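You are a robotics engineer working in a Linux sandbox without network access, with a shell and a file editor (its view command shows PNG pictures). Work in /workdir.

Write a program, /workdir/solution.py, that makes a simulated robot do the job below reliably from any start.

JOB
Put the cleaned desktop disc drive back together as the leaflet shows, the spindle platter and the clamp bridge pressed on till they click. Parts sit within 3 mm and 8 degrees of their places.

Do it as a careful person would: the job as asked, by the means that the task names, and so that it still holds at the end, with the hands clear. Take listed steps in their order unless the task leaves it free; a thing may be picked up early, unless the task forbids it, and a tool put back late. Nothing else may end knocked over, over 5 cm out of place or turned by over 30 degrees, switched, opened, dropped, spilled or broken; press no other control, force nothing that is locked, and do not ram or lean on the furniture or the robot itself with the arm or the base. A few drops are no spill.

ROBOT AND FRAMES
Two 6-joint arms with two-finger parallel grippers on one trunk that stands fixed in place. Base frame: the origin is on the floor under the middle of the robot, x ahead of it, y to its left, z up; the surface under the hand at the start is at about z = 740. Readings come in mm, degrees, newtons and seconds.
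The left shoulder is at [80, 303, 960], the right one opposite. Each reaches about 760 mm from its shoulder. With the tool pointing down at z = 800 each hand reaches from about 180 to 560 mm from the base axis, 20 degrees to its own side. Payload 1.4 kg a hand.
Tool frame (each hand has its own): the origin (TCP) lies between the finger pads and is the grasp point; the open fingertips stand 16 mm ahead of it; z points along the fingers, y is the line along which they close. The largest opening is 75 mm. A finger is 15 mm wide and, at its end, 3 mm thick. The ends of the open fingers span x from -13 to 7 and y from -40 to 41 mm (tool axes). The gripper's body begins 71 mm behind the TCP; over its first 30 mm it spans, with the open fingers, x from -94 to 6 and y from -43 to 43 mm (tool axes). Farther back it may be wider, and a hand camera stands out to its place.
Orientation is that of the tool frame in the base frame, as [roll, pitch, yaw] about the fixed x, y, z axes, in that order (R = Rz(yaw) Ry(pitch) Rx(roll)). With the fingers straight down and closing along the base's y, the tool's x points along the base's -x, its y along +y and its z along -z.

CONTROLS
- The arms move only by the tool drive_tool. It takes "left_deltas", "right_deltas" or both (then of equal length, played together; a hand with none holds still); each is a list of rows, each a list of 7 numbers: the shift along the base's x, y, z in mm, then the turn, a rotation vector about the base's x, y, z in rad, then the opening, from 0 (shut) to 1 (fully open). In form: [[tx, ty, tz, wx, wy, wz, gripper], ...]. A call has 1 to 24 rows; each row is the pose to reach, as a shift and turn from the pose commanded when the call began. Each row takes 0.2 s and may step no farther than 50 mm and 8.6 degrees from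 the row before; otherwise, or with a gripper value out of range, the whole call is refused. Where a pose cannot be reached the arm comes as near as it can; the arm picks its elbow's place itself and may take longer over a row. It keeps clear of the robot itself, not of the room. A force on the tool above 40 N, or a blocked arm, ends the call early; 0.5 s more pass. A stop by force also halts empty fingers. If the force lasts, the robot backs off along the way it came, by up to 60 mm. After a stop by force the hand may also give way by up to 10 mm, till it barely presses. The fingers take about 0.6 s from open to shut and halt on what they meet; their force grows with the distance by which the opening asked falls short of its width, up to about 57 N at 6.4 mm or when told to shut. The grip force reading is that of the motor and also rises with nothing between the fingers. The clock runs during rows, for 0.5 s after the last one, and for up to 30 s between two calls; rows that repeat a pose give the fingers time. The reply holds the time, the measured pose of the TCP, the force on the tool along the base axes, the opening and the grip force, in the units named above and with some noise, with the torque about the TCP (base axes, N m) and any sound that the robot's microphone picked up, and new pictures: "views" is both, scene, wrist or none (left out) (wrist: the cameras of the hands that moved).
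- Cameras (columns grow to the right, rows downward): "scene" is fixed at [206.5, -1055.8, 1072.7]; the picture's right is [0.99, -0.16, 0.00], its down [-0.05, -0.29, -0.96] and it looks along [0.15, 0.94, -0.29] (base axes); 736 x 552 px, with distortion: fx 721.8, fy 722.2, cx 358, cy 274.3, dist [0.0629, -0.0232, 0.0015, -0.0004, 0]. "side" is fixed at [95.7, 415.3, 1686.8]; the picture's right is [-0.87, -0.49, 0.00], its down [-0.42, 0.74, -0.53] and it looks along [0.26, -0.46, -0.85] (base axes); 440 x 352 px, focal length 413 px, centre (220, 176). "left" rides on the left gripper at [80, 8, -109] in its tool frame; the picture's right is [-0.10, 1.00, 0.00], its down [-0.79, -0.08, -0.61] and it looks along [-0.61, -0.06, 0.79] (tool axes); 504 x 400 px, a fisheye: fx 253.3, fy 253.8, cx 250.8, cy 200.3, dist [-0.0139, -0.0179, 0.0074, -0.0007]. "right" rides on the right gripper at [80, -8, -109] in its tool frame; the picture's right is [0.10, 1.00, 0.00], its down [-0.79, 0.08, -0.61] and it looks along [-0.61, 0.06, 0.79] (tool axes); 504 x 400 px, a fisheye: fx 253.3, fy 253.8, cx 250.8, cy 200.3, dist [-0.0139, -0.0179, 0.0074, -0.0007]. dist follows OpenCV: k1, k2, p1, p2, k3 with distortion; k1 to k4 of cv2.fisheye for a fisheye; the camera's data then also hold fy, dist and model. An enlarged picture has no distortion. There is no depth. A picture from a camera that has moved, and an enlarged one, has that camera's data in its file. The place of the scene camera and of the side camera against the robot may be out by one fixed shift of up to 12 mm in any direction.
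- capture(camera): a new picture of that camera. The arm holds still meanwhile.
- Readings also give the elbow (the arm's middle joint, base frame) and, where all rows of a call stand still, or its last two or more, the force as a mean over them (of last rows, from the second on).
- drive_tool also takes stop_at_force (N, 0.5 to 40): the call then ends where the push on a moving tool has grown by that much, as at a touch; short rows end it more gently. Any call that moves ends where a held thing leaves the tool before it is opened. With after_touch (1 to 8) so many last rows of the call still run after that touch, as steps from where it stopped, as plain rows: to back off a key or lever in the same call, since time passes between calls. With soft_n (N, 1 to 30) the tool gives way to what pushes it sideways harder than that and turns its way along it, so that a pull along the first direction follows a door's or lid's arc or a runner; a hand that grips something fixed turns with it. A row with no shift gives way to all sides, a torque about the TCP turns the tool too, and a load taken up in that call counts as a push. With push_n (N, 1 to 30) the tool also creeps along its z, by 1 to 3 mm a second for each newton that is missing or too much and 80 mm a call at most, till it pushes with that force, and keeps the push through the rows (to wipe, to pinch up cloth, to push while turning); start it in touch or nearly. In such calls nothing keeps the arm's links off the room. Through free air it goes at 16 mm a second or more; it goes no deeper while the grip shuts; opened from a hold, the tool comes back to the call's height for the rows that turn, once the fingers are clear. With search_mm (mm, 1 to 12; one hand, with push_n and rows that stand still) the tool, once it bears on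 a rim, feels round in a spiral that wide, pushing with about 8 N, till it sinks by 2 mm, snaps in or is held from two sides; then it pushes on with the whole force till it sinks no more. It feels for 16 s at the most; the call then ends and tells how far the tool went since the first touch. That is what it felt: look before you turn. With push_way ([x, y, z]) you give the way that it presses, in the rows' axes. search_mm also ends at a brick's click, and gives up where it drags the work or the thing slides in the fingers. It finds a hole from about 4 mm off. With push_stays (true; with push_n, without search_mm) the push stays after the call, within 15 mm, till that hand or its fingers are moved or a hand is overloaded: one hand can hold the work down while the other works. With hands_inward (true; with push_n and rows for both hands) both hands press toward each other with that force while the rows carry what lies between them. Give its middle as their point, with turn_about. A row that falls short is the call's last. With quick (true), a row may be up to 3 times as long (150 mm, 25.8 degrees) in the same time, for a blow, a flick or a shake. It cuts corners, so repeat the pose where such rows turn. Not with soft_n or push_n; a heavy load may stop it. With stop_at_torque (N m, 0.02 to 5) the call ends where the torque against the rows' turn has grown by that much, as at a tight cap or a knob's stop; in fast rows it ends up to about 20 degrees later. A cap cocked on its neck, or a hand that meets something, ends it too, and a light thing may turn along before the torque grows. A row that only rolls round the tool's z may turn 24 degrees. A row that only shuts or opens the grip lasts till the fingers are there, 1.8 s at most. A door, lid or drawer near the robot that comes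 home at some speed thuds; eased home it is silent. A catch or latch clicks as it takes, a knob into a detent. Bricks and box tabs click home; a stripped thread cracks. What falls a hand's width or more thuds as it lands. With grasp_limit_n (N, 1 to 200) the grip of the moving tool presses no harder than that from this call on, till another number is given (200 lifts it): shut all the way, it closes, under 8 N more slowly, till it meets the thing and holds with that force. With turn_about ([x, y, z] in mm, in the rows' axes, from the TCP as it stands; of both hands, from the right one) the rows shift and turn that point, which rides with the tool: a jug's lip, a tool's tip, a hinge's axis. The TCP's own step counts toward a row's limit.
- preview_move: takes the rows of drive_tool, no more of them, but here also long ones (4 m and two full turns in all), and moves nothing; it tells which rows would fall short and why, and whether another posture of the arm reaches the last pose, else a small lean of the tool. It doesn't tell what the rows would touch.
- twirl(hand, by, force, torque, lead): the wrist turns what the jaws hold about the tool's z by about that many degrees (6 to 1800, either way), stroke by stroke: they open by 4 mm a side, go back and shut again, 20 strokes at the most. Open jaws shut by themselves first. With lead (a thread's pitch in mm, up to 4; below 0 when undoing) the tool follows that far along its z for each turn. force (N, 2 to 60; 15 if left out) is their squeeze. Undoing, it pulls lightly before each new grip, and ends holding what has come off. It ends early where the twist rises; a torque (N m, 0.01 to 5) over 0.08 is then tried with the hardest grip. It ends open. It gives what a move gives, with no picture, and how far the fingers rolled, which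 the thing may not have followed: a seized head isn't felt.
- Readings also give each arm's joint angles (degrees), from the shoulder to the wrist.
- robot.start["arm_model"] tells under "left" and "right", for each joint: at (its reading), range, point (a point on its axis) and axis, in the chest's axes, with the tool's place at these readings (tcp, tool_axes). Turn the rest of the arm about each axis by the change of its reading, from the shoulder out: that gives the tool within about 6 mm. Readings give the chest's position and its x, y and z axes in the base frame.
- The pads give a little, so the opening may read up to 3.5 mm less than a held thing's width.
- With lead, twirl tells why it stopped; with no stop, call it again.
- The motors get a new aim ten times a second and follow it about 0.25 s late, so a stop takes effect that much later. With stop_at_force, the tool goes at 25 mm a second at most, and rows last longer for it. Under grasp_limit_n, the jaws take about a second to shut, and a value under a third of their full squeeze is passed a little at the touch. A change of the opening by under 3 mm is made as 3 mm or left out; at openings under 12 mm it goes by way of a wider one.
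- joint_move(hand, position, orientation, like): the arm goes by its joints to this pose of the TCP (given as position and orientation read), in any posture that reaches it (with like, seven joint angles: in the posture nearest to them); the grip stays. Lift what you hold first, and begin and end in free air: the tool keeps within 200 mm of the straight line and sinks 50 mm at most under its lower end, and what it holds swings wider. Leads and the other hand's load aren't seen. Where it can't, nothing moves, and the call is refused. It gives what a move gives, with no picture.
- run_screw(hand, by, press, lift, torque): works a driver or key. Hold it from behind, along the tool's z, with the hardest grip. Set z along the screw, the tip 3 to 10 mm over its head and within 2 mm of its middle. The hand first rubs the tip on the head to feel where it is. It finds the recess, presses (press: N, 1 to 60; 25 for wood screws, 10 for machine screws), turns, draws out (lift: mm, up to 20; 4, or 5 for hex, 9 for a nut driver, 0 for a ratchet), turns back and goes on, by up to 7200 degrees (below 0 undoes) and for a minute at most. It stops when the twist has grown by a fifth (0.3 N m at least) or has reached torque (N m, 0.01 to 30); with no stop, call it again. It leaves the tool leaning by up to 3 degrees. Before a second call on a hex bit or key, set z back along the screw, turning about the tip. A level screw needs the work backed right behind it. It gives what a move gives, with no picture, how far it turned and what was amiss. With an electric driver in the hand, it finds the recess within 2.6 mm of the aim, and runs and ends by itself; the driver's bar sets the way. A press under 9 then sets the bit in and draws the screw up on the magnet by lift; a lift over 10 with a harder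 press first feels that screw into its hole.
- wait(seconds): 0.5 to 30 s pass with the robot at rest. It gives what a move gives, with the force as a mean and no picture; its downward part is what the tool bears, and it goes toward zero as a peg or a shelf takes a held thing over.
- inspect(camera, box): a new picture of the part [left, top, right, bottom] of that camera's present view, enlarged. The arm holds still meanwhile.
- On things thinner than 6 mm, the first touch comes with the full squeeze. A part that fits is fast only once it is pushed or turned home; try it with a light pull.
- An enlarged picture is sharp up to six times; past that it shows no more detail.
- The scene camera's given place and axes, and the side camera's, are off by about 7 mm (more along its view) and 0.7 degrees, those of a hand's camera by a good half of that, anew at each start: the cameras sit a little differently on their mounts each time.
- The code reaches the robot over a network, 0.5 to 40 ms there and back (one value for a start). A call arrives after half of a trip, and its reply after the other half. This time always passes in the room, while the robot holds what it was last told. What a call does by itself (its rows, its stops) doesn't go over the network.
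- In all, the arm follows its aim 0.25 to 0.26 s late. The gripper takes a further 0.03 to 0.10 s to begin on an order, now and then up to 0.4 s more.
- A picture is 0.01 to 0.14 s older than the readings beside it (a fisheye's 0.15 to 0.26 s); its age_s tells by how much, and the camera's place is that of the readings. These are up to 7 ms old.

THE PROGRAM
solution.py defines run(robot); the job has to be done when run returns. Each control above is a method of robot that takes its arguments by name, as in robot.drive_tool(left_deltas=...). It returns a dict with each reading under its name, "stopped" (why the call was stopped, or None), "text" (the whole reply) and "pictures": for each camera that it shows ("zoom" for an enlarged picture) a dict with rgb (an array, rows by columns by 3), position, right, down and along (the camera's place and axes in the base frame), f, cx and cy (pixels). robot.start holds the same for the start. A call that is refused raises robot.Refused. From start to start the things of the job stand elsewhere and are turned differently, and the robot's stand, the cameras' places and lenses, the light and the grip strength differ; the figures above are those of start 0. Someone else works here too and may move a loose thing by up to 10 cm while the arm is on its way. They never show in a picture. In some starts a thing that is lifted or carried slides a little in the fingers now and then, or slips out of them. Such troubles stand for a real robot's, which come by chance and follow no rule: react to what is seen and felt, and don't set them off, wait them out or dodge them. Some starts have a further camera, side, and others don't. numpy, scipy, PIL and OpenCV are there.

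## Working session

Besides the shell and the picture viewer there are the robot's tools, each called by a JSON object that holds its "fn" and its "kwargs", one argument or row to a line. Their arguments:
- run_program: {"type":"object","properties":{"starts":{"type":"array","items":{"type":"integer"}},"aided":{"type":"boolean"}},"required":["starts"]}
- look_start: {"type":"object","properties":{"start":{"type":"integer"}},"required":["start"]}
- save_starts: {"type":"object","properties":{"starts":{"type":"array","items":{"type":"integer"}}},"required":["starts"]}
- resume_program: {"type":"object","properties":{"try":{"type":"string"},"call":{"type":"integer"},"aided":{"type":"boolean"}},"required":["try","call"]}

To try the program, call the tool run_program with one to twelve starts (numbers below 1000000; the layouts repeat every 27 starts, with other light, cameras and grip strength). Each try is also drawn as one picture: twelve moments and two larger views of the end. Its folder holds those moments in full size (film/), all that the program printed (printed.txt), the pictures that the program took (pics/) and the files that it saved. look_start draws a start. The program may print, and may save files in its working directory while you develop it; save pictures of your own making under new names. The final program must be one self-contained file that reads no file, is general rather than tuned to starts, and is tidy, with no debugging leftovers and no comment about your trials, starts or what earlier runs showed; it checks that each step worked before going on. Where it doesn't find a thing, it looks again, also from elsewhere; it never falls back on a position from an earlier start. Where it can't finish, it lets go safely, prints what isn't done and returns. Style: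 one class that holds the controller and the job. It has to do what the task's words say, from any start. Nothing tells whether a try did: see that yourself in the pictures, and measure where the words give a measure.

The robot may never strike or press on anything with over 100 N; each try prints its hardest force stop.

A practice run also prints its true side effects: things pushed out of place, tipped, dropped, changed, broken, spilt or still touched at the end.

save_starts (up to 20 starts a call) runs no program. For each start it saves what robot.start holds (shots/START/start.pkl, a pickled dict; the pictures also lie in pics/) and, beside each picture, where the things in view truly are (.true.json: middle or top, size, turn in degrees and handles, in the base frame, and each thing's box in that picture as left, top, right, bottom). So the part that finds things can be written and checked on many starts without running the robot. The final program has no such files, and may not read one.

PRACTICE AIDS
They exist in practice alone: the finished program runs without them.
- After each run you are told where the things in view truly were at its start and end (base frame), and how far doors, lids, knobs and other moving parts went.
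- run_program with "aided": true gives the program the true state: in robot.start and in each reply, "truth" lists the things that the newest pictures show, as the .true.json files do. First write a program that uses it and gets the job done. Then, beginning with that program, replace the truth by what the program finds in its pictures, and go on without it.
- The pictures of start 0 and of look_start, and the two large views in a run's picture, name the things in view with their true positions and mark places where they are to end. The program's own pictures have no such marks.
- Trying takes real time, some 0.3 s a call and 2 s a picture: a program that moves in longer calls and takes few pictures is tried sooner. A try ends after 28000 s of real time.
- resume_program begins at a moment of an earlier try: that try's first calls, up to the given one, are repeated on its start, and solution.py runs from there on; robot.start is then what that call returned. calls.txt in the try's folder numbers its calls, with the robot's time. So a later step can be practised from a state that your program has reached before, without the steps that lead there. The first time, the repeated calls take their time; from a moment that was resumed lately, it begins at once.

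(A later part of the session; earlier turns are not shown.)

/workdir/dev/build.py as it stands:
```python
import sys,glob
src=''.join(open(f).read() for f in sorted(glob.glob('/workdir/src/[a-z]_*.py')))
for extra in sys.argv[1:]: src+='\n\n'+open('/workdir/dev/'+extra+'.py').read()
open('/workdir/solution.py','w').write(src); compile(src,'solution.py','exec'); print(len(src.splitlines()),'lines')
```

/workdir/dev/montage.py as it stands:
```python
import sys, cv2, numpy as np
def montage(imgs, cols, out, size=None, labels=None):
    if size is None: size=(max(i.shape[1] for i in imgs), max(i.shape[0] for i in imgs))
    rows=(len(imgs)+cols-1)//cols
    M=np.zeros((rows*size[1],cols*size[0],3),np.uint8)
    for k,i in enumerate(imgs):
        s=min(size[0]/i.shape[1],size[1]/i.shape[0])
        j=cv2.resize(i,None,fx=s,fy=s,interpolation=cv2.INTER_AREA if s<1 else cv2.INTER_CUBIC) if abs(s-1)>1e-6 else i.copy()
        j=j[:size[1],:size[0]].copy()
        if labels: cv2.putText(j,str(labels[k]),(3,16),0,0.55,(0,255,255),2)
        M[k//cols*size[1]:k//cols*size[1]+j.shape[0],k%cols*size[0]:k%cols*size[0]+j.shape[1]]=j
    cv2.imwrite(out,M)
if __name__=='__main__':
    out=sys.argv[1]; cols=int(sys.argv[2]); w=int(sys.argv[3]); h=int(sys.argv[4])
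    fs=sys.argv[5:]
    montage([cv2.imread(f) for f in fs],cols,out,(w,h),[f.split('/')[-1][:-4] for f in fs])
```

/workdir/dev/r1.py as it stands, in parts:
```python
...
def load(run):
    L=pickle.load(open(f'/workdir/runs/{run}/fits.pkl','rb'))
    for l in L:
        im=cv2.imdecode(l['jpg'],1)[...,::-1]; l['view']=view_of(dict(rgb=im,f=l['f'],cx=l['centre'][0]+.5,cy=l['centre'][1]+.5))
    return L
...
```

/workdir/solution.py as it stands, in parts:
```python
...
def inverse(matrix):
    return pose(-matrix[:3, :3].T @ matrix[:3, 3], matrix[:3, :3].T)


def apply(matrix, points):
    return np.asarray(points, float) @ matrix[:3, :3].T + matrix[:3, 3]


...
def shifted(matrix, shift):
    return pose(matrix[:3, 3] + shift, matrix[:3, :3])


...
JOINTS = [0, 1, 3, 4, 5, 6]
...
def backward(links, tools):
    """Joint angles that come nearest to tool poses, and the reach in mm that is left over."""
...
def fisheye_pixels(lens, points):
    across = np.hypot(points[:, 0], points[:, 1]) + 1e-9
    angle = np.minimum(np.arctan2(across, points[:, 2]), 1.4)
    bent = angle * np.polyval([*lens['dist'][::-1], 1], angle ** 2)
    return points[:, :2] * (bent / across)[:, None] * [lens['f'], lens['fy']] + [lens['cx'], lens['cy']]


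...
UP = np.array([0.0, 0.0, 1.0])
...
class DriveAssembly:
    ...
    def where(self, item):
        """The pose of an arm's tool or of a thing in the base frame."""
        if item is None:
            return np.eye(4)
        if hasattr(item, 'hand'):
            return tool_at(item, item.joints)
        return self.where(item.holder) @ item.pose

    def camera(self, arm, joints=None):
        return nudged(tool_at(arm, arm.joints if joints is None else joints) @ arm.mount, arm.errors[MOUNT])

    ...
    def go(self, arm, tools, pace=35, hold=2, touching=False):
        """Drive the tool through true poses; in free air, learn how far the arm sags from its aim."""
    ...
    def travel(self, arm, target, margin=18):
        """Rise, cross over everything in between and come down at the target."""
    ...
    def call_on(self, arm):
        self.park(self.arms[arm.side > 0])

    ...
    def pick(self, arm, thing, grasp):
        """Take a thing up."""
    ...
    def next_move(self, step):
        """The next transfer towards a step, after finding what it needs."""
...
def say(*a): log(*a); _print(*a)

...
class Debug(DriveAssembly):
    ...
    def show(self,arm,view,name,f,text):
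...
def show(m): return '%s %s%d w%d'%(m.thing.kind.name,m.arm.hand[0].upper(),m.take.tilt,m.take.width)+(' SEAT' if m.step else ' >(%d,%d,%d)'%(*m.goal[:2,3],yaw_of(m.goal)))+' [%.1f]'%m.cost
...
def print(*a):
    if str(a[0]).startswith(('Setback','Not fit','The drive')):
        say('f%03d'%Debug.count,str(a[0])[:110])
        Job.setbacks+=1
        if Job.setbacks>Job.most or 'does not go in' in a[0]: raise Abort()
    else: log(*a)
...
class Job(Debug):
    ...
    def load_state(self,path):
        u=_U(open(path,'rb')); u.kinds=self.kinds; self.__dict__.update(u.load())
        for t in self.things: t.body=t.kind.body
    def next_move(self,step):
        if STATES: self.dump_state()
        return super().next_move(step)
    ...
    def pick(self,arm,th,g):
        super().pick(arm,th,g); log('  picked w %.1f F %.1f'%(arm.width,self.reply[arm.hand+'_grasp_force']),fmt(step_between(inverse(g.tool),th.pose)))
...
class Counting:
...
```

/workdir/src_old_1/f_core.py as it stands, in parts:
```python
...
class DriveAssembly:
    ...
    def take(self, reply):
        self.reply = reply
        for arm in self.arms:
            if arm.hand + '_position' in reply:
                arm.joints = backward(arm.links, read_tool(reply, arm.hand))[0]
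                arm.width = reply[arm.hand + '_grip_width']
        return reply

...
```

View /workdir/view/a.png

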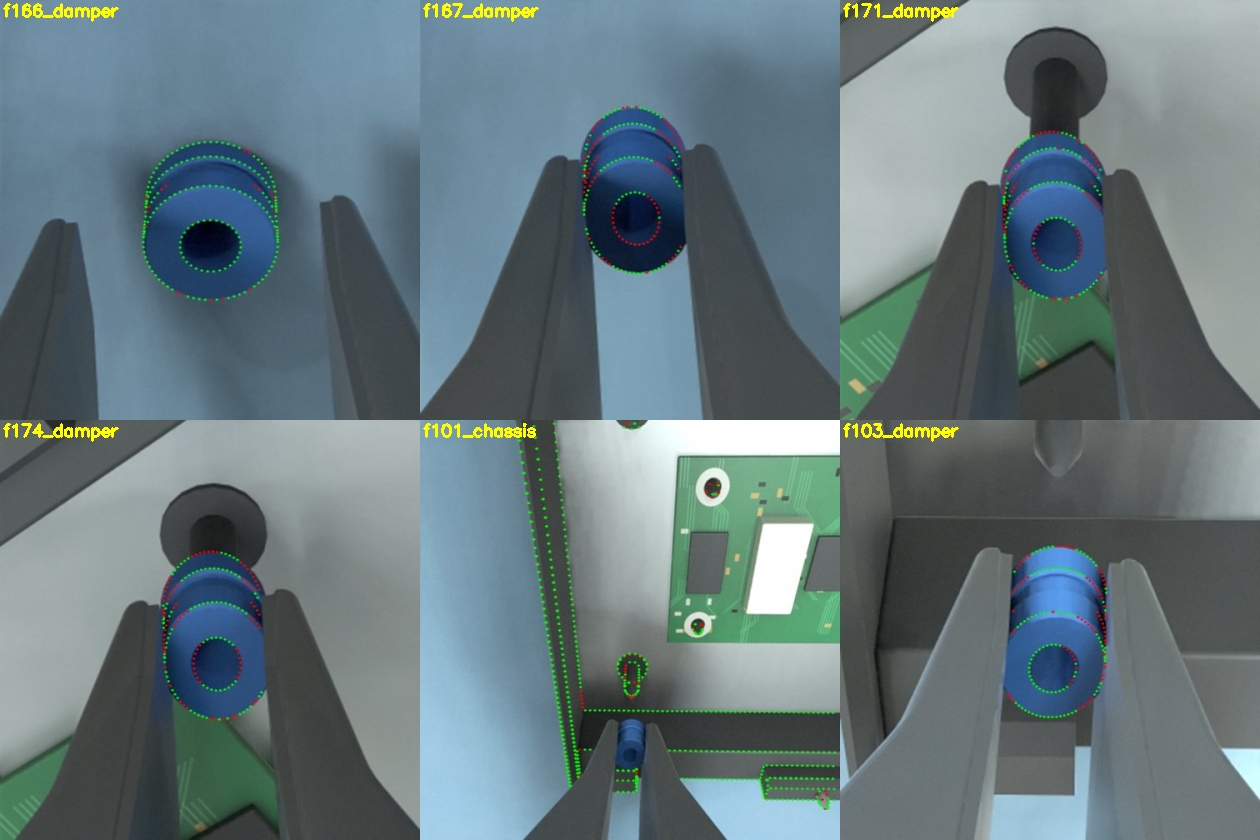

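```bash
cd /workdir; grep -H "SLID\|SLIP" runs/03[0-7]_start*/log.txt | sed 's/runs.//; s/.log.txt//' | cut -c1-120; echo; for d in runs/03[57]_start*; do grep -A1 "shut w" $d/log.txt | grep "damper m=" | awk -v d=${d#runs/} '{s=$6; sub("s=","",s); if (s>1.9) print d,$0}'; done | cut -c1-130
```

```text
034_start21:  SLID chassis [ 0.  -1.2 -7.3] [-2.4 -0.3 -0.5]
034_start21:  SLID chassis [  3.7   1.6 -15.6] [ 0.9 -0.2  0. ]
034_start26:  SLID damper [-0.3  1.   2.8] [-2.8  5.8  4.3]
034_start26:  SLID damper [-0.9  0.2 -1.1] [-3.3  2.8  3.2]
034_start26:  SLID yellow gear [ 2.4  7.5 -1.5] [28.6 -8.  -0.1]
035_start58:  SLID damper [-4.1  1.3  2. ] [ 6.2 19.4  0. ]
035_start67:  SLID damper [ 1.  -0.9  4.3] [ 4.1 -4.6  0. ]
035_start69:  SLID damper [-2.7 -0.6  0.4] [-8.7 15.7 -0. ]
035_start70:  SLID pickup [-0.   1.2 -5.8] [-0.6 -1.9  0.6]
035_start70:  SLIP loader at [402.6 300.6 791.1]
037_start64:  SLID white gear [-1.1  0.6 -2.8] [0.3 0.4 0. ]
037_start71:  SLID damper [-1.7  0.1  0.6] [ 0.7 10.  -0.1]
037_start71:  SLID damper [-1.8  0.   0.8] [ 0.6 10.5 -0. ]
037_start71:  SLID damper [-2.   0.1  0.1] [0.6 7.7 0.1]
037_start72:  SLID damper [0.8 1.1 4.6] [ 0.8 -0.1  0. ]
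037_start72:  SLID damper [-1.3 -0.3 -3.9] [ 0.5  1.8 -0. ]
037_start72:  SLIP bridge at [387.8  38.5 798.7]
037_start76:  SLID damper [ 1.5  1.2 -0.8] [ 4.6 -7.9 -0.2]
037_start76:  SLID damper [-0.3 -1.7  0.8] [-11.2  -0.5   0.5]
037_start76:  SLID damper [ 0.  -0.9  2.6] [5.6 3.1 0.4]
037_start76:  SLIP bridge at [517.3 310.8 768. ]
037_start77:  SLIP bridge at [454.  327.1 768.4]
037_start78:  SLID chassis [-0.1 -0.1 -3.1] [-0.4  0.4 -0. ]
037_start82:  SLIP deck at [ 516.4 -494.4  760.4]

035_start54    f142 r damper m=0.63 n=154 s=2.7 [ 0.2 -0.1  1.3] [ 7.7 -1.9  0.3]
035_start55    f148 r damper m=0.83 n=157 s=3.2 [0.2 0.1 3.3] [ 0.3 -0.1  1.1]
035_start55    f171 r damper m=0.81 n=160 s=2.3 [0.  0.4 3. ] [ 0.9 -0.2  1.5]
035_start55    f227 r damper m=0.76 n=166 s=2.1 [-1.4  0.3  2.4] [ 1.9 -0.6 -0.3]
035_start56    f109 r damper m=0.77 n=150 s=2.5 [1.5 0.2 1.5] [-0.  -0.8  1.2]
035_start58    f130 r damper m=0.73 n=183 s=2.9 [-1.5 -1.5  3.2] [ 0.3 -0.4 -0.6]
035_start58    f153 l damper m=0.70 n=186 s=3.1 [-0.7  0.3 -2.4] [ 2.1 -0.8  2.6]
035_start59    f121 l damper m=0.74 n=140 s=3.4 [ 1.5 -0.2  2.6] [-0.3  0.5  1.7]
035_start59    f157 l damper m=0.71 n=114 s=2.2 [ 0.4 -2.8 -1.4] [-5.2  0.4  0.5]
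035_start61    f153 r damper m=0.71 n=182 s=2.3 [-0.9  0.1  2.7] [-1.  -0.6 -1. ]
035_start63    f103 r damper m=0.45 n=155 s=8.5 [ 0.8 -0.8  6.1] [  3.2 -26.2   0.3]
035_start63    f156 l damper m=0.81 n=165 s=3.2 [ 0.9 -0.4  3.2] [ 0.  -0.2  0.7]
035_start67    f108 r damper m=0.65 n=150 s=5.3 [ 1.2 -0.4  4.3] [ 8.3 -5.8  0.8]
035_start68    f180 l damper m=0.75 n=145 s=2.6 [ 0.7 -0.6  2.2] [ 0.9 -1.5  1.1]
035_start69    f169 r damper m=0.71 n=143 s=6.5 [-1.7  0.1  0.2] [-8.8 16.7 -0.3]
035_start70    f075 l damper m=0.78 n=162 s=2.6 [ 1.  -0.5  2.5] [ 0.5 -1.4  0. ]
035_start70    f103 l damper m=0.82 n=180 s=2.3 [-1.5  1.8  1.2] [-1.3  1.   0.9]
035_start70    f121 l damper m=0.62 n=155 s=3.2 [ 1.1 -0.9  2.3] [-1.1  1.3  0.5]
037_start66    f139 r damper m=0.73 n=178 s=2.7 [-0.4 -0.4  3. ] [ 0.1 -0.4  0.2]
037_start72    f133 r damper m=0.90 n=189 s=3.5 [0.1 0.9 6.1] [1.7 0.1 0.4]
037_start72    f159 r damper m=0.42 n=197 s=9.1 [-1.7 -1.3 -2. ] [  3.4 -22.8  -0.5]
037_start73    f076 l damper m=0.61 n=155 s=2.4 [ 0.9 -0.9  1.7] [-1.1 -0.5 -1.3]
037_start73    f163 r damper m=0.71 n=174 s=2.4 [-1.3 -0.6  2.2] [ 0.  -0.1  0.2]
037_start74    f167 l damper m=0.70 n=166 s=3.2 [-0.4 -0.1 -4.4] [-0.8  2.  -1. ]
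037_start76    f101 l damper m=0.62 n=173 s=3.1 [ 0.9 -1.   1.7] [-5.  -8.6 -0.2]
037_start78    f161 l damper m=0.64 n=161 s=2.2 [-0.4  0.9  2.7] [-1.1  0.7  0. ]
037_start79    f130 r damper m=0.86 n=178 s=3.3 [1.1 0.3 2.8] [ 0.1  0.  -0.5]
037_start79    f148 r damper m=0.80 n=172 s=2.2 [ 1.1 -0.1  1.5] [ 1.1 -0.6 -0.1]
037_start82    f250 r damper m=0.83 n=159 s=3.4 [ 0.9 -0.5  3.9] [-0.6 -2.7  0.9]
```

```bash
cd /workdir; for s in 71 72 65; do n=$(grep -n "damper has slid" runs/037_start$s/log.txt | head -1 | cut -d: -f1); sed -n $((n-9)),$((n+1))p runs/037_start$s/log.txt | cut -c1-130; echo; done; n=$(grep -n "was stopped" runs/037_start78/log.txt | head -1 | cut -d: -f1); sed -n $((n-22)),$((n+12))p runs/037_start78/log.txt | cut -c1-220
```

```text
  glide [ 1.5 -0.2 -0.5]
  glide [ 2.2 -0.4 -1. ]
   f168 r damper m=0.75 n=82 s=3.6 [-2.  -0.1  0.8] [-0.3 11.7 -0.4]
  SLID damper [-1.8  0.   0.8] [ 0.6 10.5 -0. ]
   f169 r chassis m=0.87 n=467 s=1.1 [ 0.2  0.3 -0.7] [ 0.1 -0.1  0. ]
   f170 r board m=0.90 n=45 s=1.4 [ 1.1  0.  -0.4] [-0.2  0.5 -0. ]
  offset [  -0.8   -0.2   18.2   14.5    0.8 -166.4] [-1.7, 1.5, 1.7]
   f171 r damper m=0.76 n=119 s=2.1 [ 1.3 -0.  -0.1] [1.8 8.3 0.6]
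  SLID damper [-2.   0.1  0.1] [0.6 7.7 0.1]
f171 Setback: the damper has slid in the fingers.
== damper R28 w13 >(380,-440,0) [3.2] t=282 real 581 call 306

   f131 r damper m=0.94 n=192 s=1.7 [-2.8 -0.8  1.3] [-0.4  0.5  0. ]
   f132 r damper m=0.93 n=209 s=1.2 [-0.5 -0.9  0.6] [-0.1  0.2 -0. ]
  shut w 10.5 F 8.0
   f133 r damper m=0.90 n=189 s=3.5 [0.1 0.9 6.1] [1.7 0.1 0.4]
  SLID damper [0.8 1.1 4.6] [ 0.8 -0.1  0. ]
  picked w 10.5 F 7.9 [2.1 0.7 5.3] [ 0.9 -0.2  0.1]
   f134 r chassis m=0.93 n=603 s=1.5 [ 1.8  1.8 -0.2] [-0.1 -0.1 -0.1]
   f135 r board m=0.98 n=43 s=1.8 [ 1.8  1.8 -0.4] [0.1 0.4 0.4]
   f136 r damper m=0.90 n=188 s=0.4 [-0.6 -0.1  1.6] [1.1 0.2 0. ]
f136 Setback: the damper has slid in the fingers.
== damper R-10 w13 >(452,-264,0) [3.1] t=246 real 517 call 248

== damper R-10 w13 SEAT [0.6] t=192 real 417 call 192
   f113 r damper m=0.95 n=177 s=1.2 [-2.4  0.3  0.4] [0.1 0.4 0. ]
   f114 r damper m=0.93 n=196 s=0.8 [-0.3 -0.5  0.3] [0.  0.3 0. ]
  shut w 7.8 F 30.2
   f115 r damper m=0.84 n=128 s=1.3 [-1.4  0.3  4.9] [-0.2  0.5 -0.4]
  picked w 7.8 F 30.0 [ 2.2  0.5 -0.4] [-0.1 -0.4 -0.1]
   f116 r chassis m=0.85 n=780 s=0.6 [-0.8  0.9 -0.4] [ 0.1  0.1 -0. ]
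   f117 r board m=0.86 n=63 s=1.1 [-0.9  0.7 -0.8] [ 0.   0.5 -0.5]
   f118 r damper m=0.92 n=128 s=0.7 [-2.1 -0.6  4.8] [-0.2  0.3 -0.3]
f118 Setback: the damper has slid in the fingers.
== damper R-10 w13 >(380,-352,0) [3.3] t=210 real 445 call 204

  glide [0.2 0.5 3.2]
  glide [ 0.1 -0.2  1.5]
  glide [-0.4  0.3 -1.2]
  glide [-0.2  0.1 -2.4]
  glide [ 0.1 -0.2 -3.6]
   f168 l damper m=0.89 n=163 s=0.6 [-1.6  0.9  1.4] [-0.9  0.4  0.6]
   f169 l chassis m=0.92 n=624 s=0.4 [ 0.1 -0.   0.2] [ 0. -0.  0.]
   f170 l board m=0.98 n=230 s=1.1 [-0.2 -0.1  0.5] [ 0.1  0.3 -0.1]
  offset [-0.1 -0.2 13.9 -0.1  0.  24. ] [0.0, 1.0, 0.4]
  bear 3.5 [-0.3, -0.8, 2.9] [-0.1  0.6 -0.8]
  bear 1 [-0.3, -0.2, 1.6] [0.9 0.5 0.7]
   f171 l damper m=0.81 n=143 s=0.8 [-2.7  1.8  2.4] [0.  0.3 0.1]
   f172 l chassis m=0.90 n=584 s=0.7 [-0.2 -0.3 -0.3] [-0.   0.   0.1]
   f173 l board m=0.98 n=236 s=1.1 [-0.4 -0.4 -0.1] [ 0.   0.3 -0.1]
  offset [ 0.3 -0.  -0.4  0.1  0.  24.2] [-0.3, -0.2, 1.6]
   f174 l chassis m=0.93 n=620 s=1.2 [ 0.5 -0.4  0.6] [-0.  -0.2 -0.1]
   f175 l board m=0.98 n=223 s=1.3 [ 0.2 -0.4  1.1] [ 0.   0.2 -0.2]
   f176 l damper m=0.98 n=165 s=0.7 [-0.8  0.6  0.9] [-0.4 -0.3  0. ]
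  seated damper [-0.3  0.1  0.1 -0.2 -0.3 24.2]
== yellow gear R28 w13 SEAT [2.7] t=313 real 612 call 305
   f177 r yellow gear m=0.10 n=361 s=5.1 [ 7.2 -2.4  8.2] [ 0.9 -0.3  0. ] REJECT
   ! stopped in row 7 (right hand): the arm was blocked; the commanded pose is now the measured one []
f177 Setback: the right arm was stopped (stopped in row 7 (right hand): the arm was blocked; the commanded pose is 
   ! stopped in row 7 (right hand): the force on the tool passed its limit at 40 N (the readings are from after the stop); the commanded pose is now the measured one []
== yellow gear R35 w13 SEAT [2.7] t=329 real 626 call 311
   f178 r yellow gear m=0.02 n=326 s=6.4 [ 1.  12.2  4.4] [ 0.5 -0.2 -0.1] REJECT
   f179 r yellow gear m=0.80 n=254 s=0.5 [ 0.9  0.9 -0.9] [-0.1  0.  -0. ]
   f180 r yellow gear m=0.80 n=408 s=1.9 [ 0.6 -0.8 -2.6] [ 0.   0.1 -0. ]
  shut w 12.0 F 20.3
   f181 r yellow gear m=0.68 n=335 s=1.3 [0.3 0.  0.9] [-0.5 -0.1  0. ]
  picked w 12.0 F 21.2 [ 0.3 -0.1  0.5] [-0.3 -0.1 -0. ]
   f182 r chassis m=0.90 n=600 s=0.9 [0.7 0.9 1.5] [ 0.2  0.  -0. ]
   f183 r board m=0.95 n=177 s=0.8 [0.6 0.9 1.6] [ 0.2 -0.  -0.1]
   f184 r yellow gear m=0.62 n=336 s=1.0 [-0.1 -0.   0. ] [-0.1 -0.   0. ]
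   f185 r yellow gear m=0.64 n=336 s=0.7 [-0.3 -0.   0.1] [-0. -0.  0.]
```

```bash
cd /workdir; python3 dev/montage.py view/a.png 4 360 360 runs/037_start72/f132_*.jpg runs/037_start72/f133_*.jpg runs/037_start65/f114_*.jpg runs/037_start65/f115_*.jpg runs/037_start78/f177_*.jpg runs/037_start78/f178_*.jpg runs/037_start78/f179_*.jpg runs/037_start65/f088_*.jpg runs/037_start65/f089_*.jpg runs/037_start65/f090_*.jpg runs/037_start65/f091_*.jpg runs/037_start65/f092_*.jpg; grep -n "board" runs/037_start65/log.txt | head -22 | cut -c1-130
```

```text
5:   f005 l board spot NEW m=0.92 n=141 at [ 652.9 -300.3  745.3]
23:   f023 l board spot s=0.4 m=0.95 n=136 at [ 663.3 -294.1  750.1]
57:   f057 r board spot s=1.0 m=0.88 n=320 at [ 670.8 -292.8  749. ]
67:   f067 r board spot s=0.9 m=0.88 n=351 at [ 671.4 -292.   747.2]
84:  truth board [ 1.   6.9 -0. ] 0.1 tilt 0.0/0
108:== board R41 w26 >(434,-110,-80) [5.9] t=100 real 280 call 120
109:   f088 r board m=0.27 n=401 s=12.0 [13.   3.  -0.1] [-0.1 -3.6  7.5] REJECT
110:   f089 r board m=0.21 n=353 s=8.5 [9.4 0.7 1.4] [-0.9 -1.1  5.5] REJECT
111:f089 Setback: the board is not where it should be.
112:   f090 r board spot NEW m=0.96 n=425 at [ 673.9 -306.4  749.1]
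113:== board R35 w26 >(398,-286,-80) [6.6] t=114 real 297 call 127
114:   f091 r board m=0.05 n=474 s=4.6 [-8.8 -6.1 -5.5] [-0.2  0.1 -0.2] REJECT
115:   f092 r board m=0.06 n=389 s=4.2 [-4.6 -8.1 -4.9] [-0.5 -0.9  2.5] REJECT
116:f092 Setback: the board is not where it should be.
117:   f093 r board spot NEW m=0.14 n=149 at [ 648.7 -385.8  743.1]
118:   f094 r board spot NEW m=0.91 n=419 at [ 673.5 -307.   750.2]
119:== board R41 w26 >(416,-132,-80) [5.8] t=128 real 326 call 137
120:   f095 r board m=0.92 n=397 s=0.7 [ 0.3  1.1 -2.1] [-0.   0.1 -0. ]
121:   f096 r board m=0.88 n=462 s=0.6 [-0.3 -0.3 -0.1] [-0.  -0.1 -0.1]
123:   f097 r board m=0.86 n=324 s=1.0 [ 0.1 -0.3 -0.8] [-0.   0.2  0. ]
125:   f098 r board m=0.87 n=324 s=0.2 [-0. -0.  0.] [-0.  0.  0.]
127:   f099 r board m=0.93 n=388 s=1.1 [-0.5  0.2  3.4] [ 0.3  0.4 -0.1]
```

View /workdir/view/a.png

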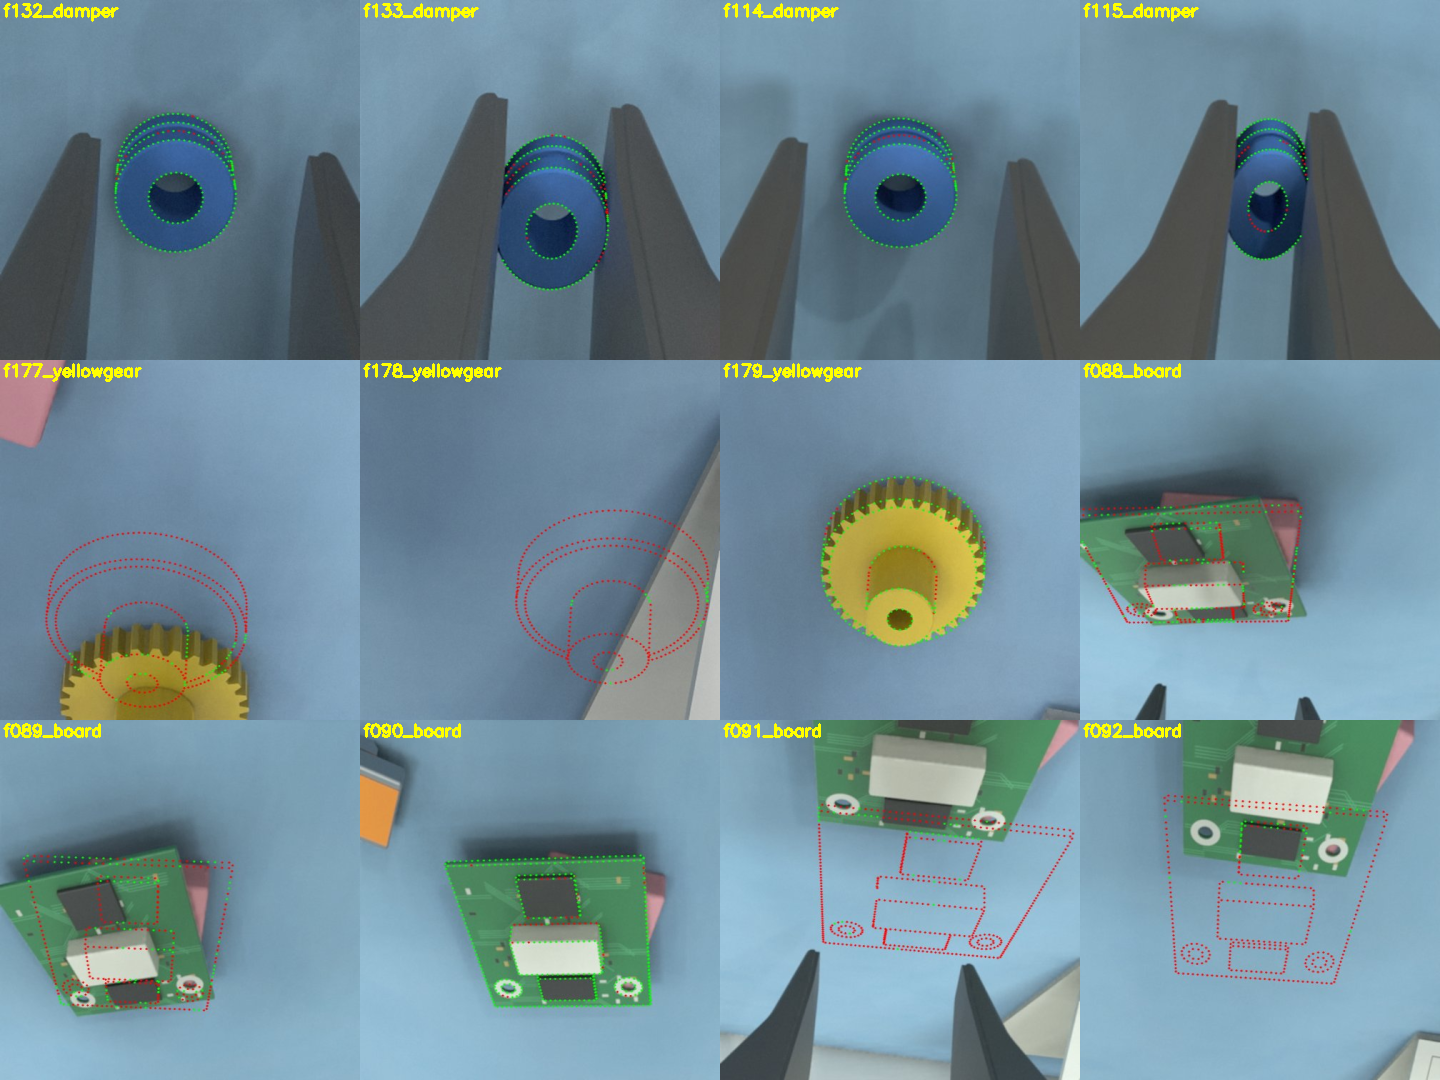

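```bash
cd /workdir; cat > dev/x17.py <<'EOF'
class J2(Job):
    def send(self,arm,readings,*a,**k):
        q=backward(arm.links,np.array(readings))
        r=super().send(arm,readings,*a,**k)
        say('  rows',len(readings),'min spare %.1f'%q[1].min(),'aim',np.degrees(q[0][-1]),'mine',np.degrees(arm.motors),'robot',np.array(self.reply[arm.hand+'_joint angles'])[JOINTS],self.reply[arm.hand+'_wrist_force'])
        return r
def run(robot):
    j=J2(Counting(robot)); j.shots=[]
    j.load_state(STATE); Job.calls=0
    st=next(s for s in j.steps if not s.part)
    try:
        m=j.next_move(st); j.call_on(m.arm); say(show(m)); j.pick(m.arm,m.thing,m.take); say('picked')
    except Setback as e: say(e)
STATES=False
EOF
python3 dev/build.py debug x9 x17; echo "STATE='/workdir/runs/037_start78/state305.pkl'" >> solution.py
```

```text
2055 lines
```

{"fn": "resume_program", "kwargs": {
  "try": "037_start78",
  "call": 305,
  "aided": true
}}

```text
start 78: the program crashed; ended at 313 s after 0 calls; force stops 0; side effects: none; picture: runs/038_start78/film.png
truly, at the start (base frame, mm): drive chassis middle [353.0, 172.0, 762.0], turned 96.0 degrees; controller board middle [595.0, -201.0, 753.0], turned -87.0 degrees; rubber damper middle [293.0, -225.0, 744.0], turned -85.0 degrees; rubber damper middle [504.0, 120.0, 744.0], turned 68.0 degrees; rubber damper middle [530.0, 86.0, 744.0], turned -107.0 degrees; rubber damper middle [290.0, -80.0, 744.0], turned -42.0 degrees; motor deck middle [543.0, -52.0, 758.0], turned 6.0 degrees; laser pickup middle [486.0, -241.0, 745.0], turned -67.0 degrees; large gear middle [369.0, -122.0, 747.0], turned 159.0 degrees; small gear middle [436.0, -221.0, 747.0], turned 96.0 degrees; medium gear middle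 [659.0, -149.0, 747.0], turned 101.0 degrees; disc loader middle [536.0, 360.0, 756.0], turned -101.0 degrees; clamp disc middle [522.0, 179.0, 746.0], turned -168.0 degrees; spindle platter middle [410.0, 21.0, 745.0], turned 131.0 degrees; clamp bridge middle [580.0, 517.0, 753.0], turned -8.0 degrees; flat return box left lid wing middle [361.0, -597.0, 741.0], turned to 0.0 degrees (shut 90.0, open 0.0)
truly, at the end (base frame, mm): drive chassis middle [356.0, 51.0, 762.0], turned 0.0 degrees; controller board middle [356.0, 71.0, 748.0], turned 0.0 degrees; rubber damper middle [318.0, 29.0, 748.0], turned -77.0 degrees; rubber damper middle [317.0, 113.0, 748.0], turned -48.0 degrees; rubber damper middle [394.0, 30.0, 748.0], turned -77.0 degrees; rubber damper middle [393.0, 113.0, 748.0], turned -65.0 degrees; motor deck middle [543.0, -52.0, 758.0], turned 6.0 degrees; laser pickup middle [486.0, -241.0, 745.0], turned -67.0 degrees; large gear middle [369.0, -122.0, 747.0], turned 159.0 degrees; small gear middle [436.0, -221.0, 747.0], turned 96.0 degrees; medium gear middle [659.0, -149.0, 747.0], turned 101.0 degrees; disc loader middle [536.0, 360.0, 756.0], turned -101.0 degrees; clamp disc middle [522.0, 179.0, 746.0], turned -168.0 degrees; spindle platter middle [453.0, -60.0, 745.0], turned 119.0 degrees; clamp bridge middle [580.0, 517.0, 753.0], turned -8.0 degrees; antistatic pad middle [521.0, -63.0, 745.0], turned -70.0 degrees
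truly, parts that move: flat return box left lid wing turns from 90 (shut) to 0 (open) degrees: 0 at the start, 0 to 0 on the way, 0 at the end; flat return box lid flap turns from 90 (shut) to 0 (open) degrees: 0 at the start, 0 to 0 on the way, 0 at the end
Traceback (most recent call last):
  File "solution.py", line 2049, in run
    j=J2(Counting(robot)); j.shots=[]
  File "solution.py", line 1003, in __init__
    self.arms = [self.new_arm('left', 1), self.new_arm('right', -1)]
                 ~~~~~~~~~~~~^^^^^^^^^^^
  File "solution.py", line 1024, in new_arm
    tool, lens = read_tool(start, hand), start['pictures'][hand]
                                         ~~~~~~~~~~~~~~~~~^^^^^^
KeyError: 'left'
```

```bash
cd /workdir; cat > dev/res.py <<'EOF'
def resumed(cls,robot,path):
    r=Counting(robot); r.start=pickle.load(open('/workdir/shots/0/start.pkl','rb'))
    j=cls(r); j.load_state(path); j.reply=dict(r.start); j.reply.update(robot.start); Job.calls=0
    for a in j.arms: a.__dict__.setdefault('berth',0)
    for t in j.things: t.__dict__.setdefault('match',1)
    j.map_bench=lambda: None
    return j
EOF
python3 - <<'EOF'
s=open('/workdir/dev/x17.py').read()
s=s.replace("""    j=J2(Counting(robot)); j.shots=[]
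    j.load_state(STATE); Job.calls=0
""","    j=resumed(J2,robot,STATE)\n")
open('/workdir/dev/x17.py','w').write(s)
EOF
python3 dev/build.py debug x9 res x17; echo "STATE='/workdir/runs/037_start78/state305.pkl'" >> solution.py
```

```text
2063 lines
```

{"fn": "resume_program", "kwargs": {
  "try": "037_start78",
  "call": 305,
  "aided": true
}}

```text
start 78: the program ran to its end; ended at 327 s after 5 calls; force stops 0; side effects: none; picture: runs/039_start78/film.png
truly, at the start (base frame, mm): drive chassis middle [353.0, 172.0, 762.0], turned 96.0 degrees; controller board middle [595.0, -201.0, 753.0], turned -87.0 degrees; rubber damper middle [293.0, -225.0, 744.0], turned -85.0 degrees; rubber damper middle [504.0, 120.0, 744.0], turned 68.0 degrees; rubber damper middle [530.0, 86.0, 744.0], turned -107.0 degrees; rubber damper middle [290.0, -80.0, 744.0], turned -42.0 degrees; motor deck middle [543.0, -52.0, 758.0], turned 6.0 degrees; laser pickup middle [486.0, -241.0, 745.0], turned -67.0 degrees; large gear middle [369.0, -122.0, 747.0], turned 159.0 degrees; small gear middle [436.0, -221.0, 747.0], turned 96.0 degrees; medium gear middle [659.0, -149.0, 747.0], turned 101.0 degrees; disc loader middle [536.0, 360.0, 756.0], turned -101.0 degrees; clamp disc middle [522.0, 179.0, 746.0], turned -168.0 degrees; spindle platter middle [410.0, 21.0, 745.0], turned 131.0 degrees; clamp bridge middle [580.0, 517.0, 753.0], turned -8.0 degrees; flat return box left lid wing middle [361.0, -597.0, 741.0], turned to 0.0 degrees (shut 90.0, open 0.0)
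truly, at the end (base frame, mm): drive chassis middle [356.0, 51.0, 762.0], turned 0.0 degrees; controller board middle [356.0, 71.0, 748.0], turned 0.0 degrees; rubber damper middle [318.0, 29.0, 748.0], turned -77.0 degrees; rubber damper middle [317.0, 113.0, 748.0], turned -48.0 degrees; rubber damper middle [394.0, 30.0, 748.0], turned -77.0 degrees; rubber damper middle [393.0, 113.0, 748.0], turned -65.0 degrees; motor deck middle [543.0, -52.0, 758.0], turned 6.0 degrees; laser pickup middle [486.0, -241.0, 745.0], turned -67.0 degrees; large gear middle [369.0, -122.0, 747.0], turned 159.0 degrees; small gear middle [436.0, -221.0, 747.0], turned 96.0 degrees; medium gear middle [659.0, -149.0, 747.0], turned 101.0 degrees; disc loader middle [536.0, 360.0, 756.0], turned -101.0 degrees; clamp disc middle [522.0, 179.0, 746.0], turned -168.0 degrees; spindle platter middle [453.0, -60.0, 745.0], turned 119.0 degrees; clamp bridge middle [580.0, 517.0, 753.0], turned -8.0 degrees; antistatic pad middle [595.0, -201.0, 744.0], turned -87.0 degrees
truly, parts that move: flat return box left lid wing turns from 90 (shut) to 0 (open) degrees: 0 at the start, 0 to 0 on the way, 0 at the end; flat return box lid flap turns from 90 (shut) to 0 (open) degrees: 0 at the start, 0 to 0 on the way, 0 at the end
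  rows 22 min spare 133.9 aim [-24.3   2.6 105.4  69.   90.4  -8.3] mine [-24.6   2.7 105.9  68.8  90.4  -8.3] robot [-24.7   2.7 106.   68.7  90.5  -8.4] [-0.3, 0.0, -0.5]
yellow gear R28 w13 SEAT [2.7]
  rows 24 min spare 10.4 aim [-13.6  70.3  36.8  39.8  95.8   2.6] mine [-13.4  70.6  34.9  41.   96.    2.5] robot [13.4 70.7 34.8 41.  84.  -2.5] [-7.0, -1.6, -0.4]
  rows 1 min spare 10.4 aim [-13.6  70.3  36.8  39.8  95.8   2.6] mine [-13.4  70.7  34.6  41.3  96.    2.5] robot [13.4 70.7 34.7 41.1 84.  -2.5] [-7.2, -1.3, -0.1]
  rows 7 min spare 0.1 aim [-13.   75.1  16.1  55.8  96.1   2.6] mine [-13.1  74.8  29.5  54.   95.8   2.9] robot [13.2 74.8 29.7 53.9 84.2 -2.8] [1.5, -0.2, 2.6]
the right arm was stopped (stopped in row 7 (right hand): the arm was blocked (hand on something outside); the commanded pose is now the measured one)
```

```bash
cd /workdir; ls runs/039_start78 runs/039_start78/film runs/039_start78/pics; cat runs/039_start78/log.txt | cut -c1-200
```

```text
runs/039_start78:
calls.txt
f001_yellowgear.jpg
film
film.png
log.txt
pics
printed.txt
solution.py

runs/039_start78/film:
00_313s.png
01_313s.png
02_313s.png
03_313s.png
04_313s.png
05_313s.png
06_327s.png
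07_327s.png
08_327s.png
09_327s.png
10_327s.png
11_327s.png

runs/039_start78/pics:
341_zoom.json
341_zoom.png
345_zoom.json
345_zoom.png
  rows 22 min spare 133.9 aim [-24.3   2.6 105.4  69.   90.4  -8.3] mine [-24.6   2.7 105.9  68.8  90.4  -8.3] robot [-24.7   2.7 106.   68.7  90.5  -8.4] [-0.3, 0.0, -0.5]
yellow gear R28 w13 SEAT [2.7]
  rows 24 min spare 10.4 aim [-13.6  70.3  36.8  39.8  95.8   2.6] mine [-13.4  70.6  34.9  41.   96.    2.5] robot [13.4 70.7 34.8 41.  84.  -2.5] [-7.0, -1.6, -0.4]
  rows 1 min spare 10.4 aim [-13.6  70.3  36.8  39.8  95.8   2.6] mine [-13.4  70.7  34.6  41.3  96.    2.5] robot [13.4 70.7 34.7 41.1 84.  -2.5] [-7.2, -1.3, -0.1]
   f001 r yellow gear m=0.12 n=362 s=6.7 [ 7.9 -8.1  8.2] [-0.3  0.   0.1] REJECT
   ! stopped in row 7 (right hand): the arm was blocked (hand on something outside); the commanded pose is now the measured one []
  rows 7 min spare 0.1 aim [-13.   75.1  16.1  55.8  96.1   2.6] mine [-13.1  74.8  29.5  54.   95.8   2.9] robot [13.2 74.8 29.7 53.9 84.2 -2.8] [1.5, -0.2, 2.6]
the right arm was stopped (stopped in row 7 (right hand): the arm was blocked (hand on something outside); the commanded pose is now the measured one)
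```

View /workdir/runs/039_start78/film.png

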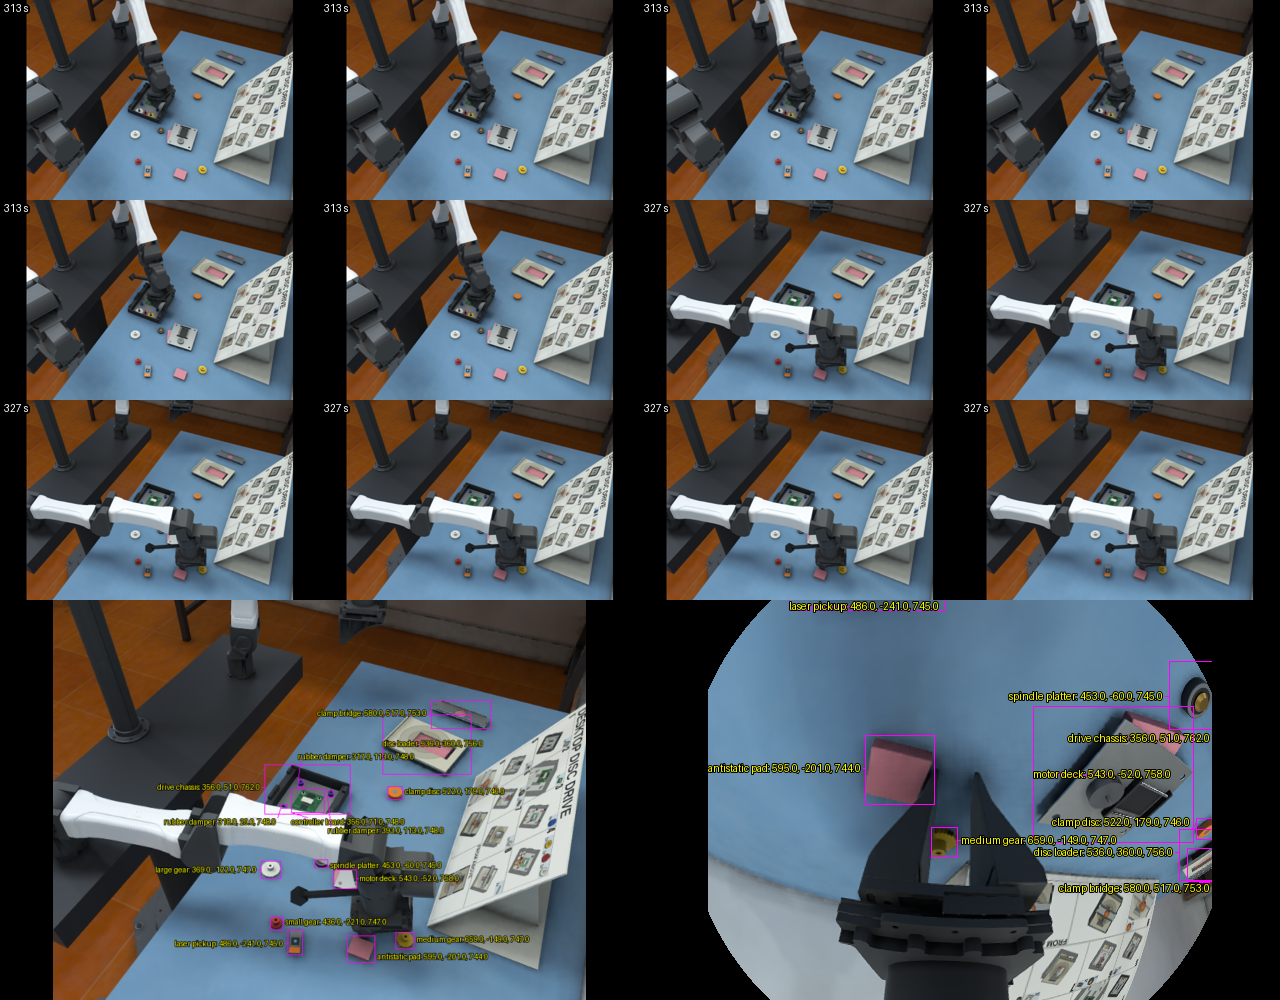

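```bash
cd /workdir; cat > dev/x17.py <<'EOF'
class J2(Job):
    def send(self,arm,readings,*a,**k):
        q=backward(arm.links,np.array(readings))
        r=super().send(arm,readings,*a,**k)
        say('  rows',len(readings),'spare %.1f'%q[1].min(),'aim',np.degrees(q[0][-1]),'robot',np.array(self.reply[arm.hand+'_joint angles'])[JOINTS],self.reply[arm.hand+'_wrist_force'])
        return r
    def cmp(self,arm):
        r=self.robot.capture(camera=arm.hand); out=[]
        for t in r['truth']:
            if t['name'] in ('medium gear','spindle platter','antistatic pad','small gear'):
                p=fisheye_pixels(arm.lens,apply(inverse(self.camera(arm)),np.array([t['centre']],float)))[0]
                b=np.array(t.get('box',t.get('boxes',{}).get(arm.hand,[0]*4)),float); out.append('%s %s'%(t['name'][:3],(b[:2]+b[2:])/2-p))
        say('   ',*out)
def run(robot):
    j=resumed(J2,robot,STATE)
    st=next(s for s in j.steps if not s.part)
    try:
        m=j.next_move(st); j.call_on(m.arm); say(show(m)); arm=m.arm; say(np.degrees(arm.errors[:15]),arm.errors[15:18])
        T=shifted(j.where(m.thing)@m.take.tool,UP*32)
        j.travel(arm,shifted(T,(-40,0,0))); j.cmp(arm)
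        for d in (-20,-10,-5,0,-5,-10,-20):
            j.go(arm,[shifted(T,(d,0,0))],pace=5); j.cmp(arm)
    except Setback as e: say(e)
STATES=False
EOF
python3 dev/build.py debug x9 res x17; echo "STATE='/workdir/runs/037_start78/state305.pkl'" >> solution.py; python3 -c "
import json,glob;print(json.load(open(glob.glob('/workdir/shots/0/pics/*right.true.json')[0]))['things'][0])"
```

```text
2074 lines
{'name': 'drive chassis', 'centre': [431.0, -151.0, 762.0], 'size': [146.0, 170.0, 44.0], 'yaw': 79.0, 'tilt': 0, 'foot_top_z': [740.0, 784.0], 'box': [288, 115, 417, 231]}
```

{"fn": "resume_program", "kwargs": {
  "try": "037_start78",
  "call": 305,
  "aided": true
}}

```text
start 78: the program ran to its end; ended at 334 s after 17 calls; force stops 0; side effects: none; picture: runs/040_start78/film.png
truly, at the start (base frame, mm): drive chassis middle [353.0, 172.0, 762.0], turned 96.0 degrees; controller board middle [595.0, -201.0, 753.0], turned -87.0 degrees; rubber damper middle [293.0, -225.0, 744.0], turned -85.0 degrees; rubber damper middle [504.0, 120.0, 744.0], turned 68.0 degrees; rubber damper middle [530.0, 86.0, 744.0], turned -107.0 degrees; rubber damper middle [290.0, -80.0, 744.0], turned -42.0 degrees; motor deck middle [543.0, -52.0, 758.0], turned 6.0 degrees; laser pickup middle [486.0, -241.0, 745.0], turned -67.0 degrees; large gear middle [369.0, -122.0, 747.0], turned 159.0 degrees; small gear middle [436.0, -221.0, 747.0], turned 96.0 degrees; medium gear middle [659.0, -149.0, 747.0], turned 101.0 degrees; disc loader middle [536.0, 360.0, 756.0], turned -101.0 degrees; clamp disc middle [522.0, 179.0, 746.0], turned -168.0 degrees; spindle platter middle [410.0, 21.0, 745.0], turned 131.0 degrees; clamp bridge middle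 [580.0, 517.0, 753.0], turned -8.0 degrees; flat return box left lid wing middle [361.0, -597.0, 741.0], turned to 0.0 degrees (shut 90.0, open 0.0)
truly, at the end (base frame, mm): drive chassis middle [356.0, 51.0, 762.0], turned 0.0 degrees; controller board middle [356.0, 71.0, 748.0], turned 0.0 degrees; rubber damper middle [318.0, 29.0, 748.0], turned -77.0 degrees; rubber damper middle [317.0, 113.0, 748.0], turned -48.0 degrees; rubber damper middle [394.0, 30.0, 748.0], turned -77.0 degrees; rubber damper middle [393.0, 113.0, 748.0], turned -65.0 degrees; motor deck middle [543.0, -52.0, 758.0], turned 6.0 degrees; laser pickup middle [486.0, -241.0, 745.0], turned -67.0 degrees; large gear middle [369.0, -122.0, 747.0], turned 159.0 degrees; small gear middle [436.0, -221.0, 747.0], turned 96.0 degrees; medium gear middle [659.0, -149.0, 747.0], turned 101.0 degrees; disc loader middle [536.0, 360.0, 756.0], turned -101.0 degrees; clamp disc middle [522.0, 179.0, 746.0], turned -168.0 degrees; spindle platter middle [453.0, -60.0, 745.0], turned 119.0 degrees; clamp bridge middle [580.0, 517.0, 753.0], turned -8.0 degrees; antistatic pad middle [595.0, -201.0, 744.0], turned -87.0 degrees
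truly, parts that move: flat return box left lid wing turns from 90 (shut) to 0 (open) degrees: 0 at the start, 0 to 0 on the way, 0 at the end; flat return box lid flap turns from 90 (shut) to 0 (open) degrees: 0 at the start, 0 to 0 on the way, 0 at the end
  rows 22 spare 133.9 aim [-24.3   2.6 105.4  69.   90.4  -8.3] robot [-24.7   2.7 106.   68.7  90.5  -8.4] [-0.3, 0.0, -0.5]
yellow gear R28 w13 SEAT [2.7]
[-0.5  0.1  0.3  4.5 -2.5  0.8 -0.1  0.1 -0.2 -0.5 -0.4 -0.1  0.2  0.2  0.1] [18.  -3.7 -3.5]
  rows 23 spare 48.2 aim [-14.6  56.6  63.7  26.4  95.3   1.7] robot [14.7 57.2 61.9 27.6 84.7 -1.6] [-2.2, -1.0, 0.0]
    sma [-282.4  135.5] med [-237.  -162.2] spi [-513.8  -44.3] ant [-191.9  -80.7]
  rows 6 spare 29.3 aim [-13.4  62.4  52.5  32.   95.4   2.6] robot [13.1 61.5 53.7 31.5 84.5 -2.4] [-1.9, -0.4, 0.6]
    sma [-313.4  131.1] med [-255.8 -155.3] spi [-532.6  -40.2] ant [-214.2  -64.1]
  rows 5 spare 19.8 aim [-13.8  65.9  45.6  35.4  95.2   2.8] robot [13.8 64.9 46.8 34.7 85.  -2.8] [-1.8, -1.0, -0.1]
    sma [-316.   130.6] med [-256.  -143.9] spi [-539.7  -31. ] ant [-213.9  -44.3]
  rows 4 spare 15.1 aim [-13.   67.9  41.6  37.4  95.7   2.6] robot [13.2 67.4 42.4 36.7 84.4 -2.7] [-2.8, -0.7, 0.3]
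    sma [-319.2  130. ] med [-259.2 -143. ] spi [-541.3  -29.7] ant [-216.1  -38.7]
  rows 4 spare 10.4 aim [-13.   70.3  36.8  39.7  95.3   3. ] robot [13.1 70.2 37.2 39.7 84.4 -2.9] [-4.1, -1.5, -0.7]
    sma [-324.9  128.8] med [-262.6 -144.4] spi [-542.5  -32. ] ant [-220.3  -36.7]
  rows 4 spare 13.1 aim [-13.7  67.   42.   37.1  95.2   2.5] robot [13.5 67.1 41.4 37.4 84.8 -2.6] [3.7, 1.1, -0.4]
    sma [-318.   130.2] med [-261.4 -131.1] spi [-536.7  -22.2] ant [-219.9  -26.9]
  rows 4 spare 17.7 aim [-13.8  64.9  46.   35.1  95.6   2.7] robot [13.9 65.5 45.8 35.3 84.7 -2.7] [0.5, 0.2, 0.4]
    sma [-314.9  130.9] med [-254.1 -145.2] spi [-539.2  -30.7] ant [-211.4  -44.8]
  rows 4 spare 25.0 aim [-14.   61.4  52.9  31.7  95.    2.2] robot [13.9 61.9 52.6 32.2 84.9 -2.3] [-3.5, -0.6, -0.5]
    sma [-306.6  132.4] med [-250.8 -152.4] spi [-530.7  -36.5] ant [-207.9  -60. ]
```

```bash
cd /workdir; python3 - <<'EOF'
import glob,cv2,numpy as np,json
for f in sorted(glob.glob('runs/040_start78/pics/*right.png')):
    I=cv2.imread(f).astype(int); m=(I[...,2]>I[...,0]*1.8)&(I[...,1]>I[...,0]*1.6)&(I[...,1]>I[...,2]*.75)&(I[...,1]>50); m[260:]=0; m[:,:200]=0; m[:,320:]=0
    y,x=np.nonzero(m); d=json.load(open(f[:-4]+'.json')); print(f[-14:],len(x),np.round([x.mean(),y.mean()]) if len(x) else '',d.get('position'),d.get('along'))
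EOF
```

```text
/344_right.png 705 [224. 150.] [501.8, -189.6, 858.5] [0.8681, 0.3823, -0.3165]
/346_right.png 826 [243. 143.] [518.6, -199.9, 857.4] [0.8732, 0.3698, -0.3176]
/348_right.png 904 [244. 133.] [528.2, -193.7, 859.1] [0.8718, 0.3773, -0.3125]
/350_right.png 964 [245. 133.] [534.2, -196.7, 856.2] [0.8725, 0.375, -0.3134]
/353_right.png 998 [247. 137.] [537.9, -197.3, 855.2] [0.8689, 0.3738, -0.3242]
/355_right.png 995 [249. 119.] [535.4, -193.5, 863.7] [0.8761, 0.3743, -0.3038]
/357_right.png 932 [240. 135.] [528.4, -192.3, 858.1] [0.8689, 0.3811, -0.316]
/359_right.png 851 [238. 141.] [518.5, -193.6, 858.9] [0.8704, 0.3759, -0.3181]
```

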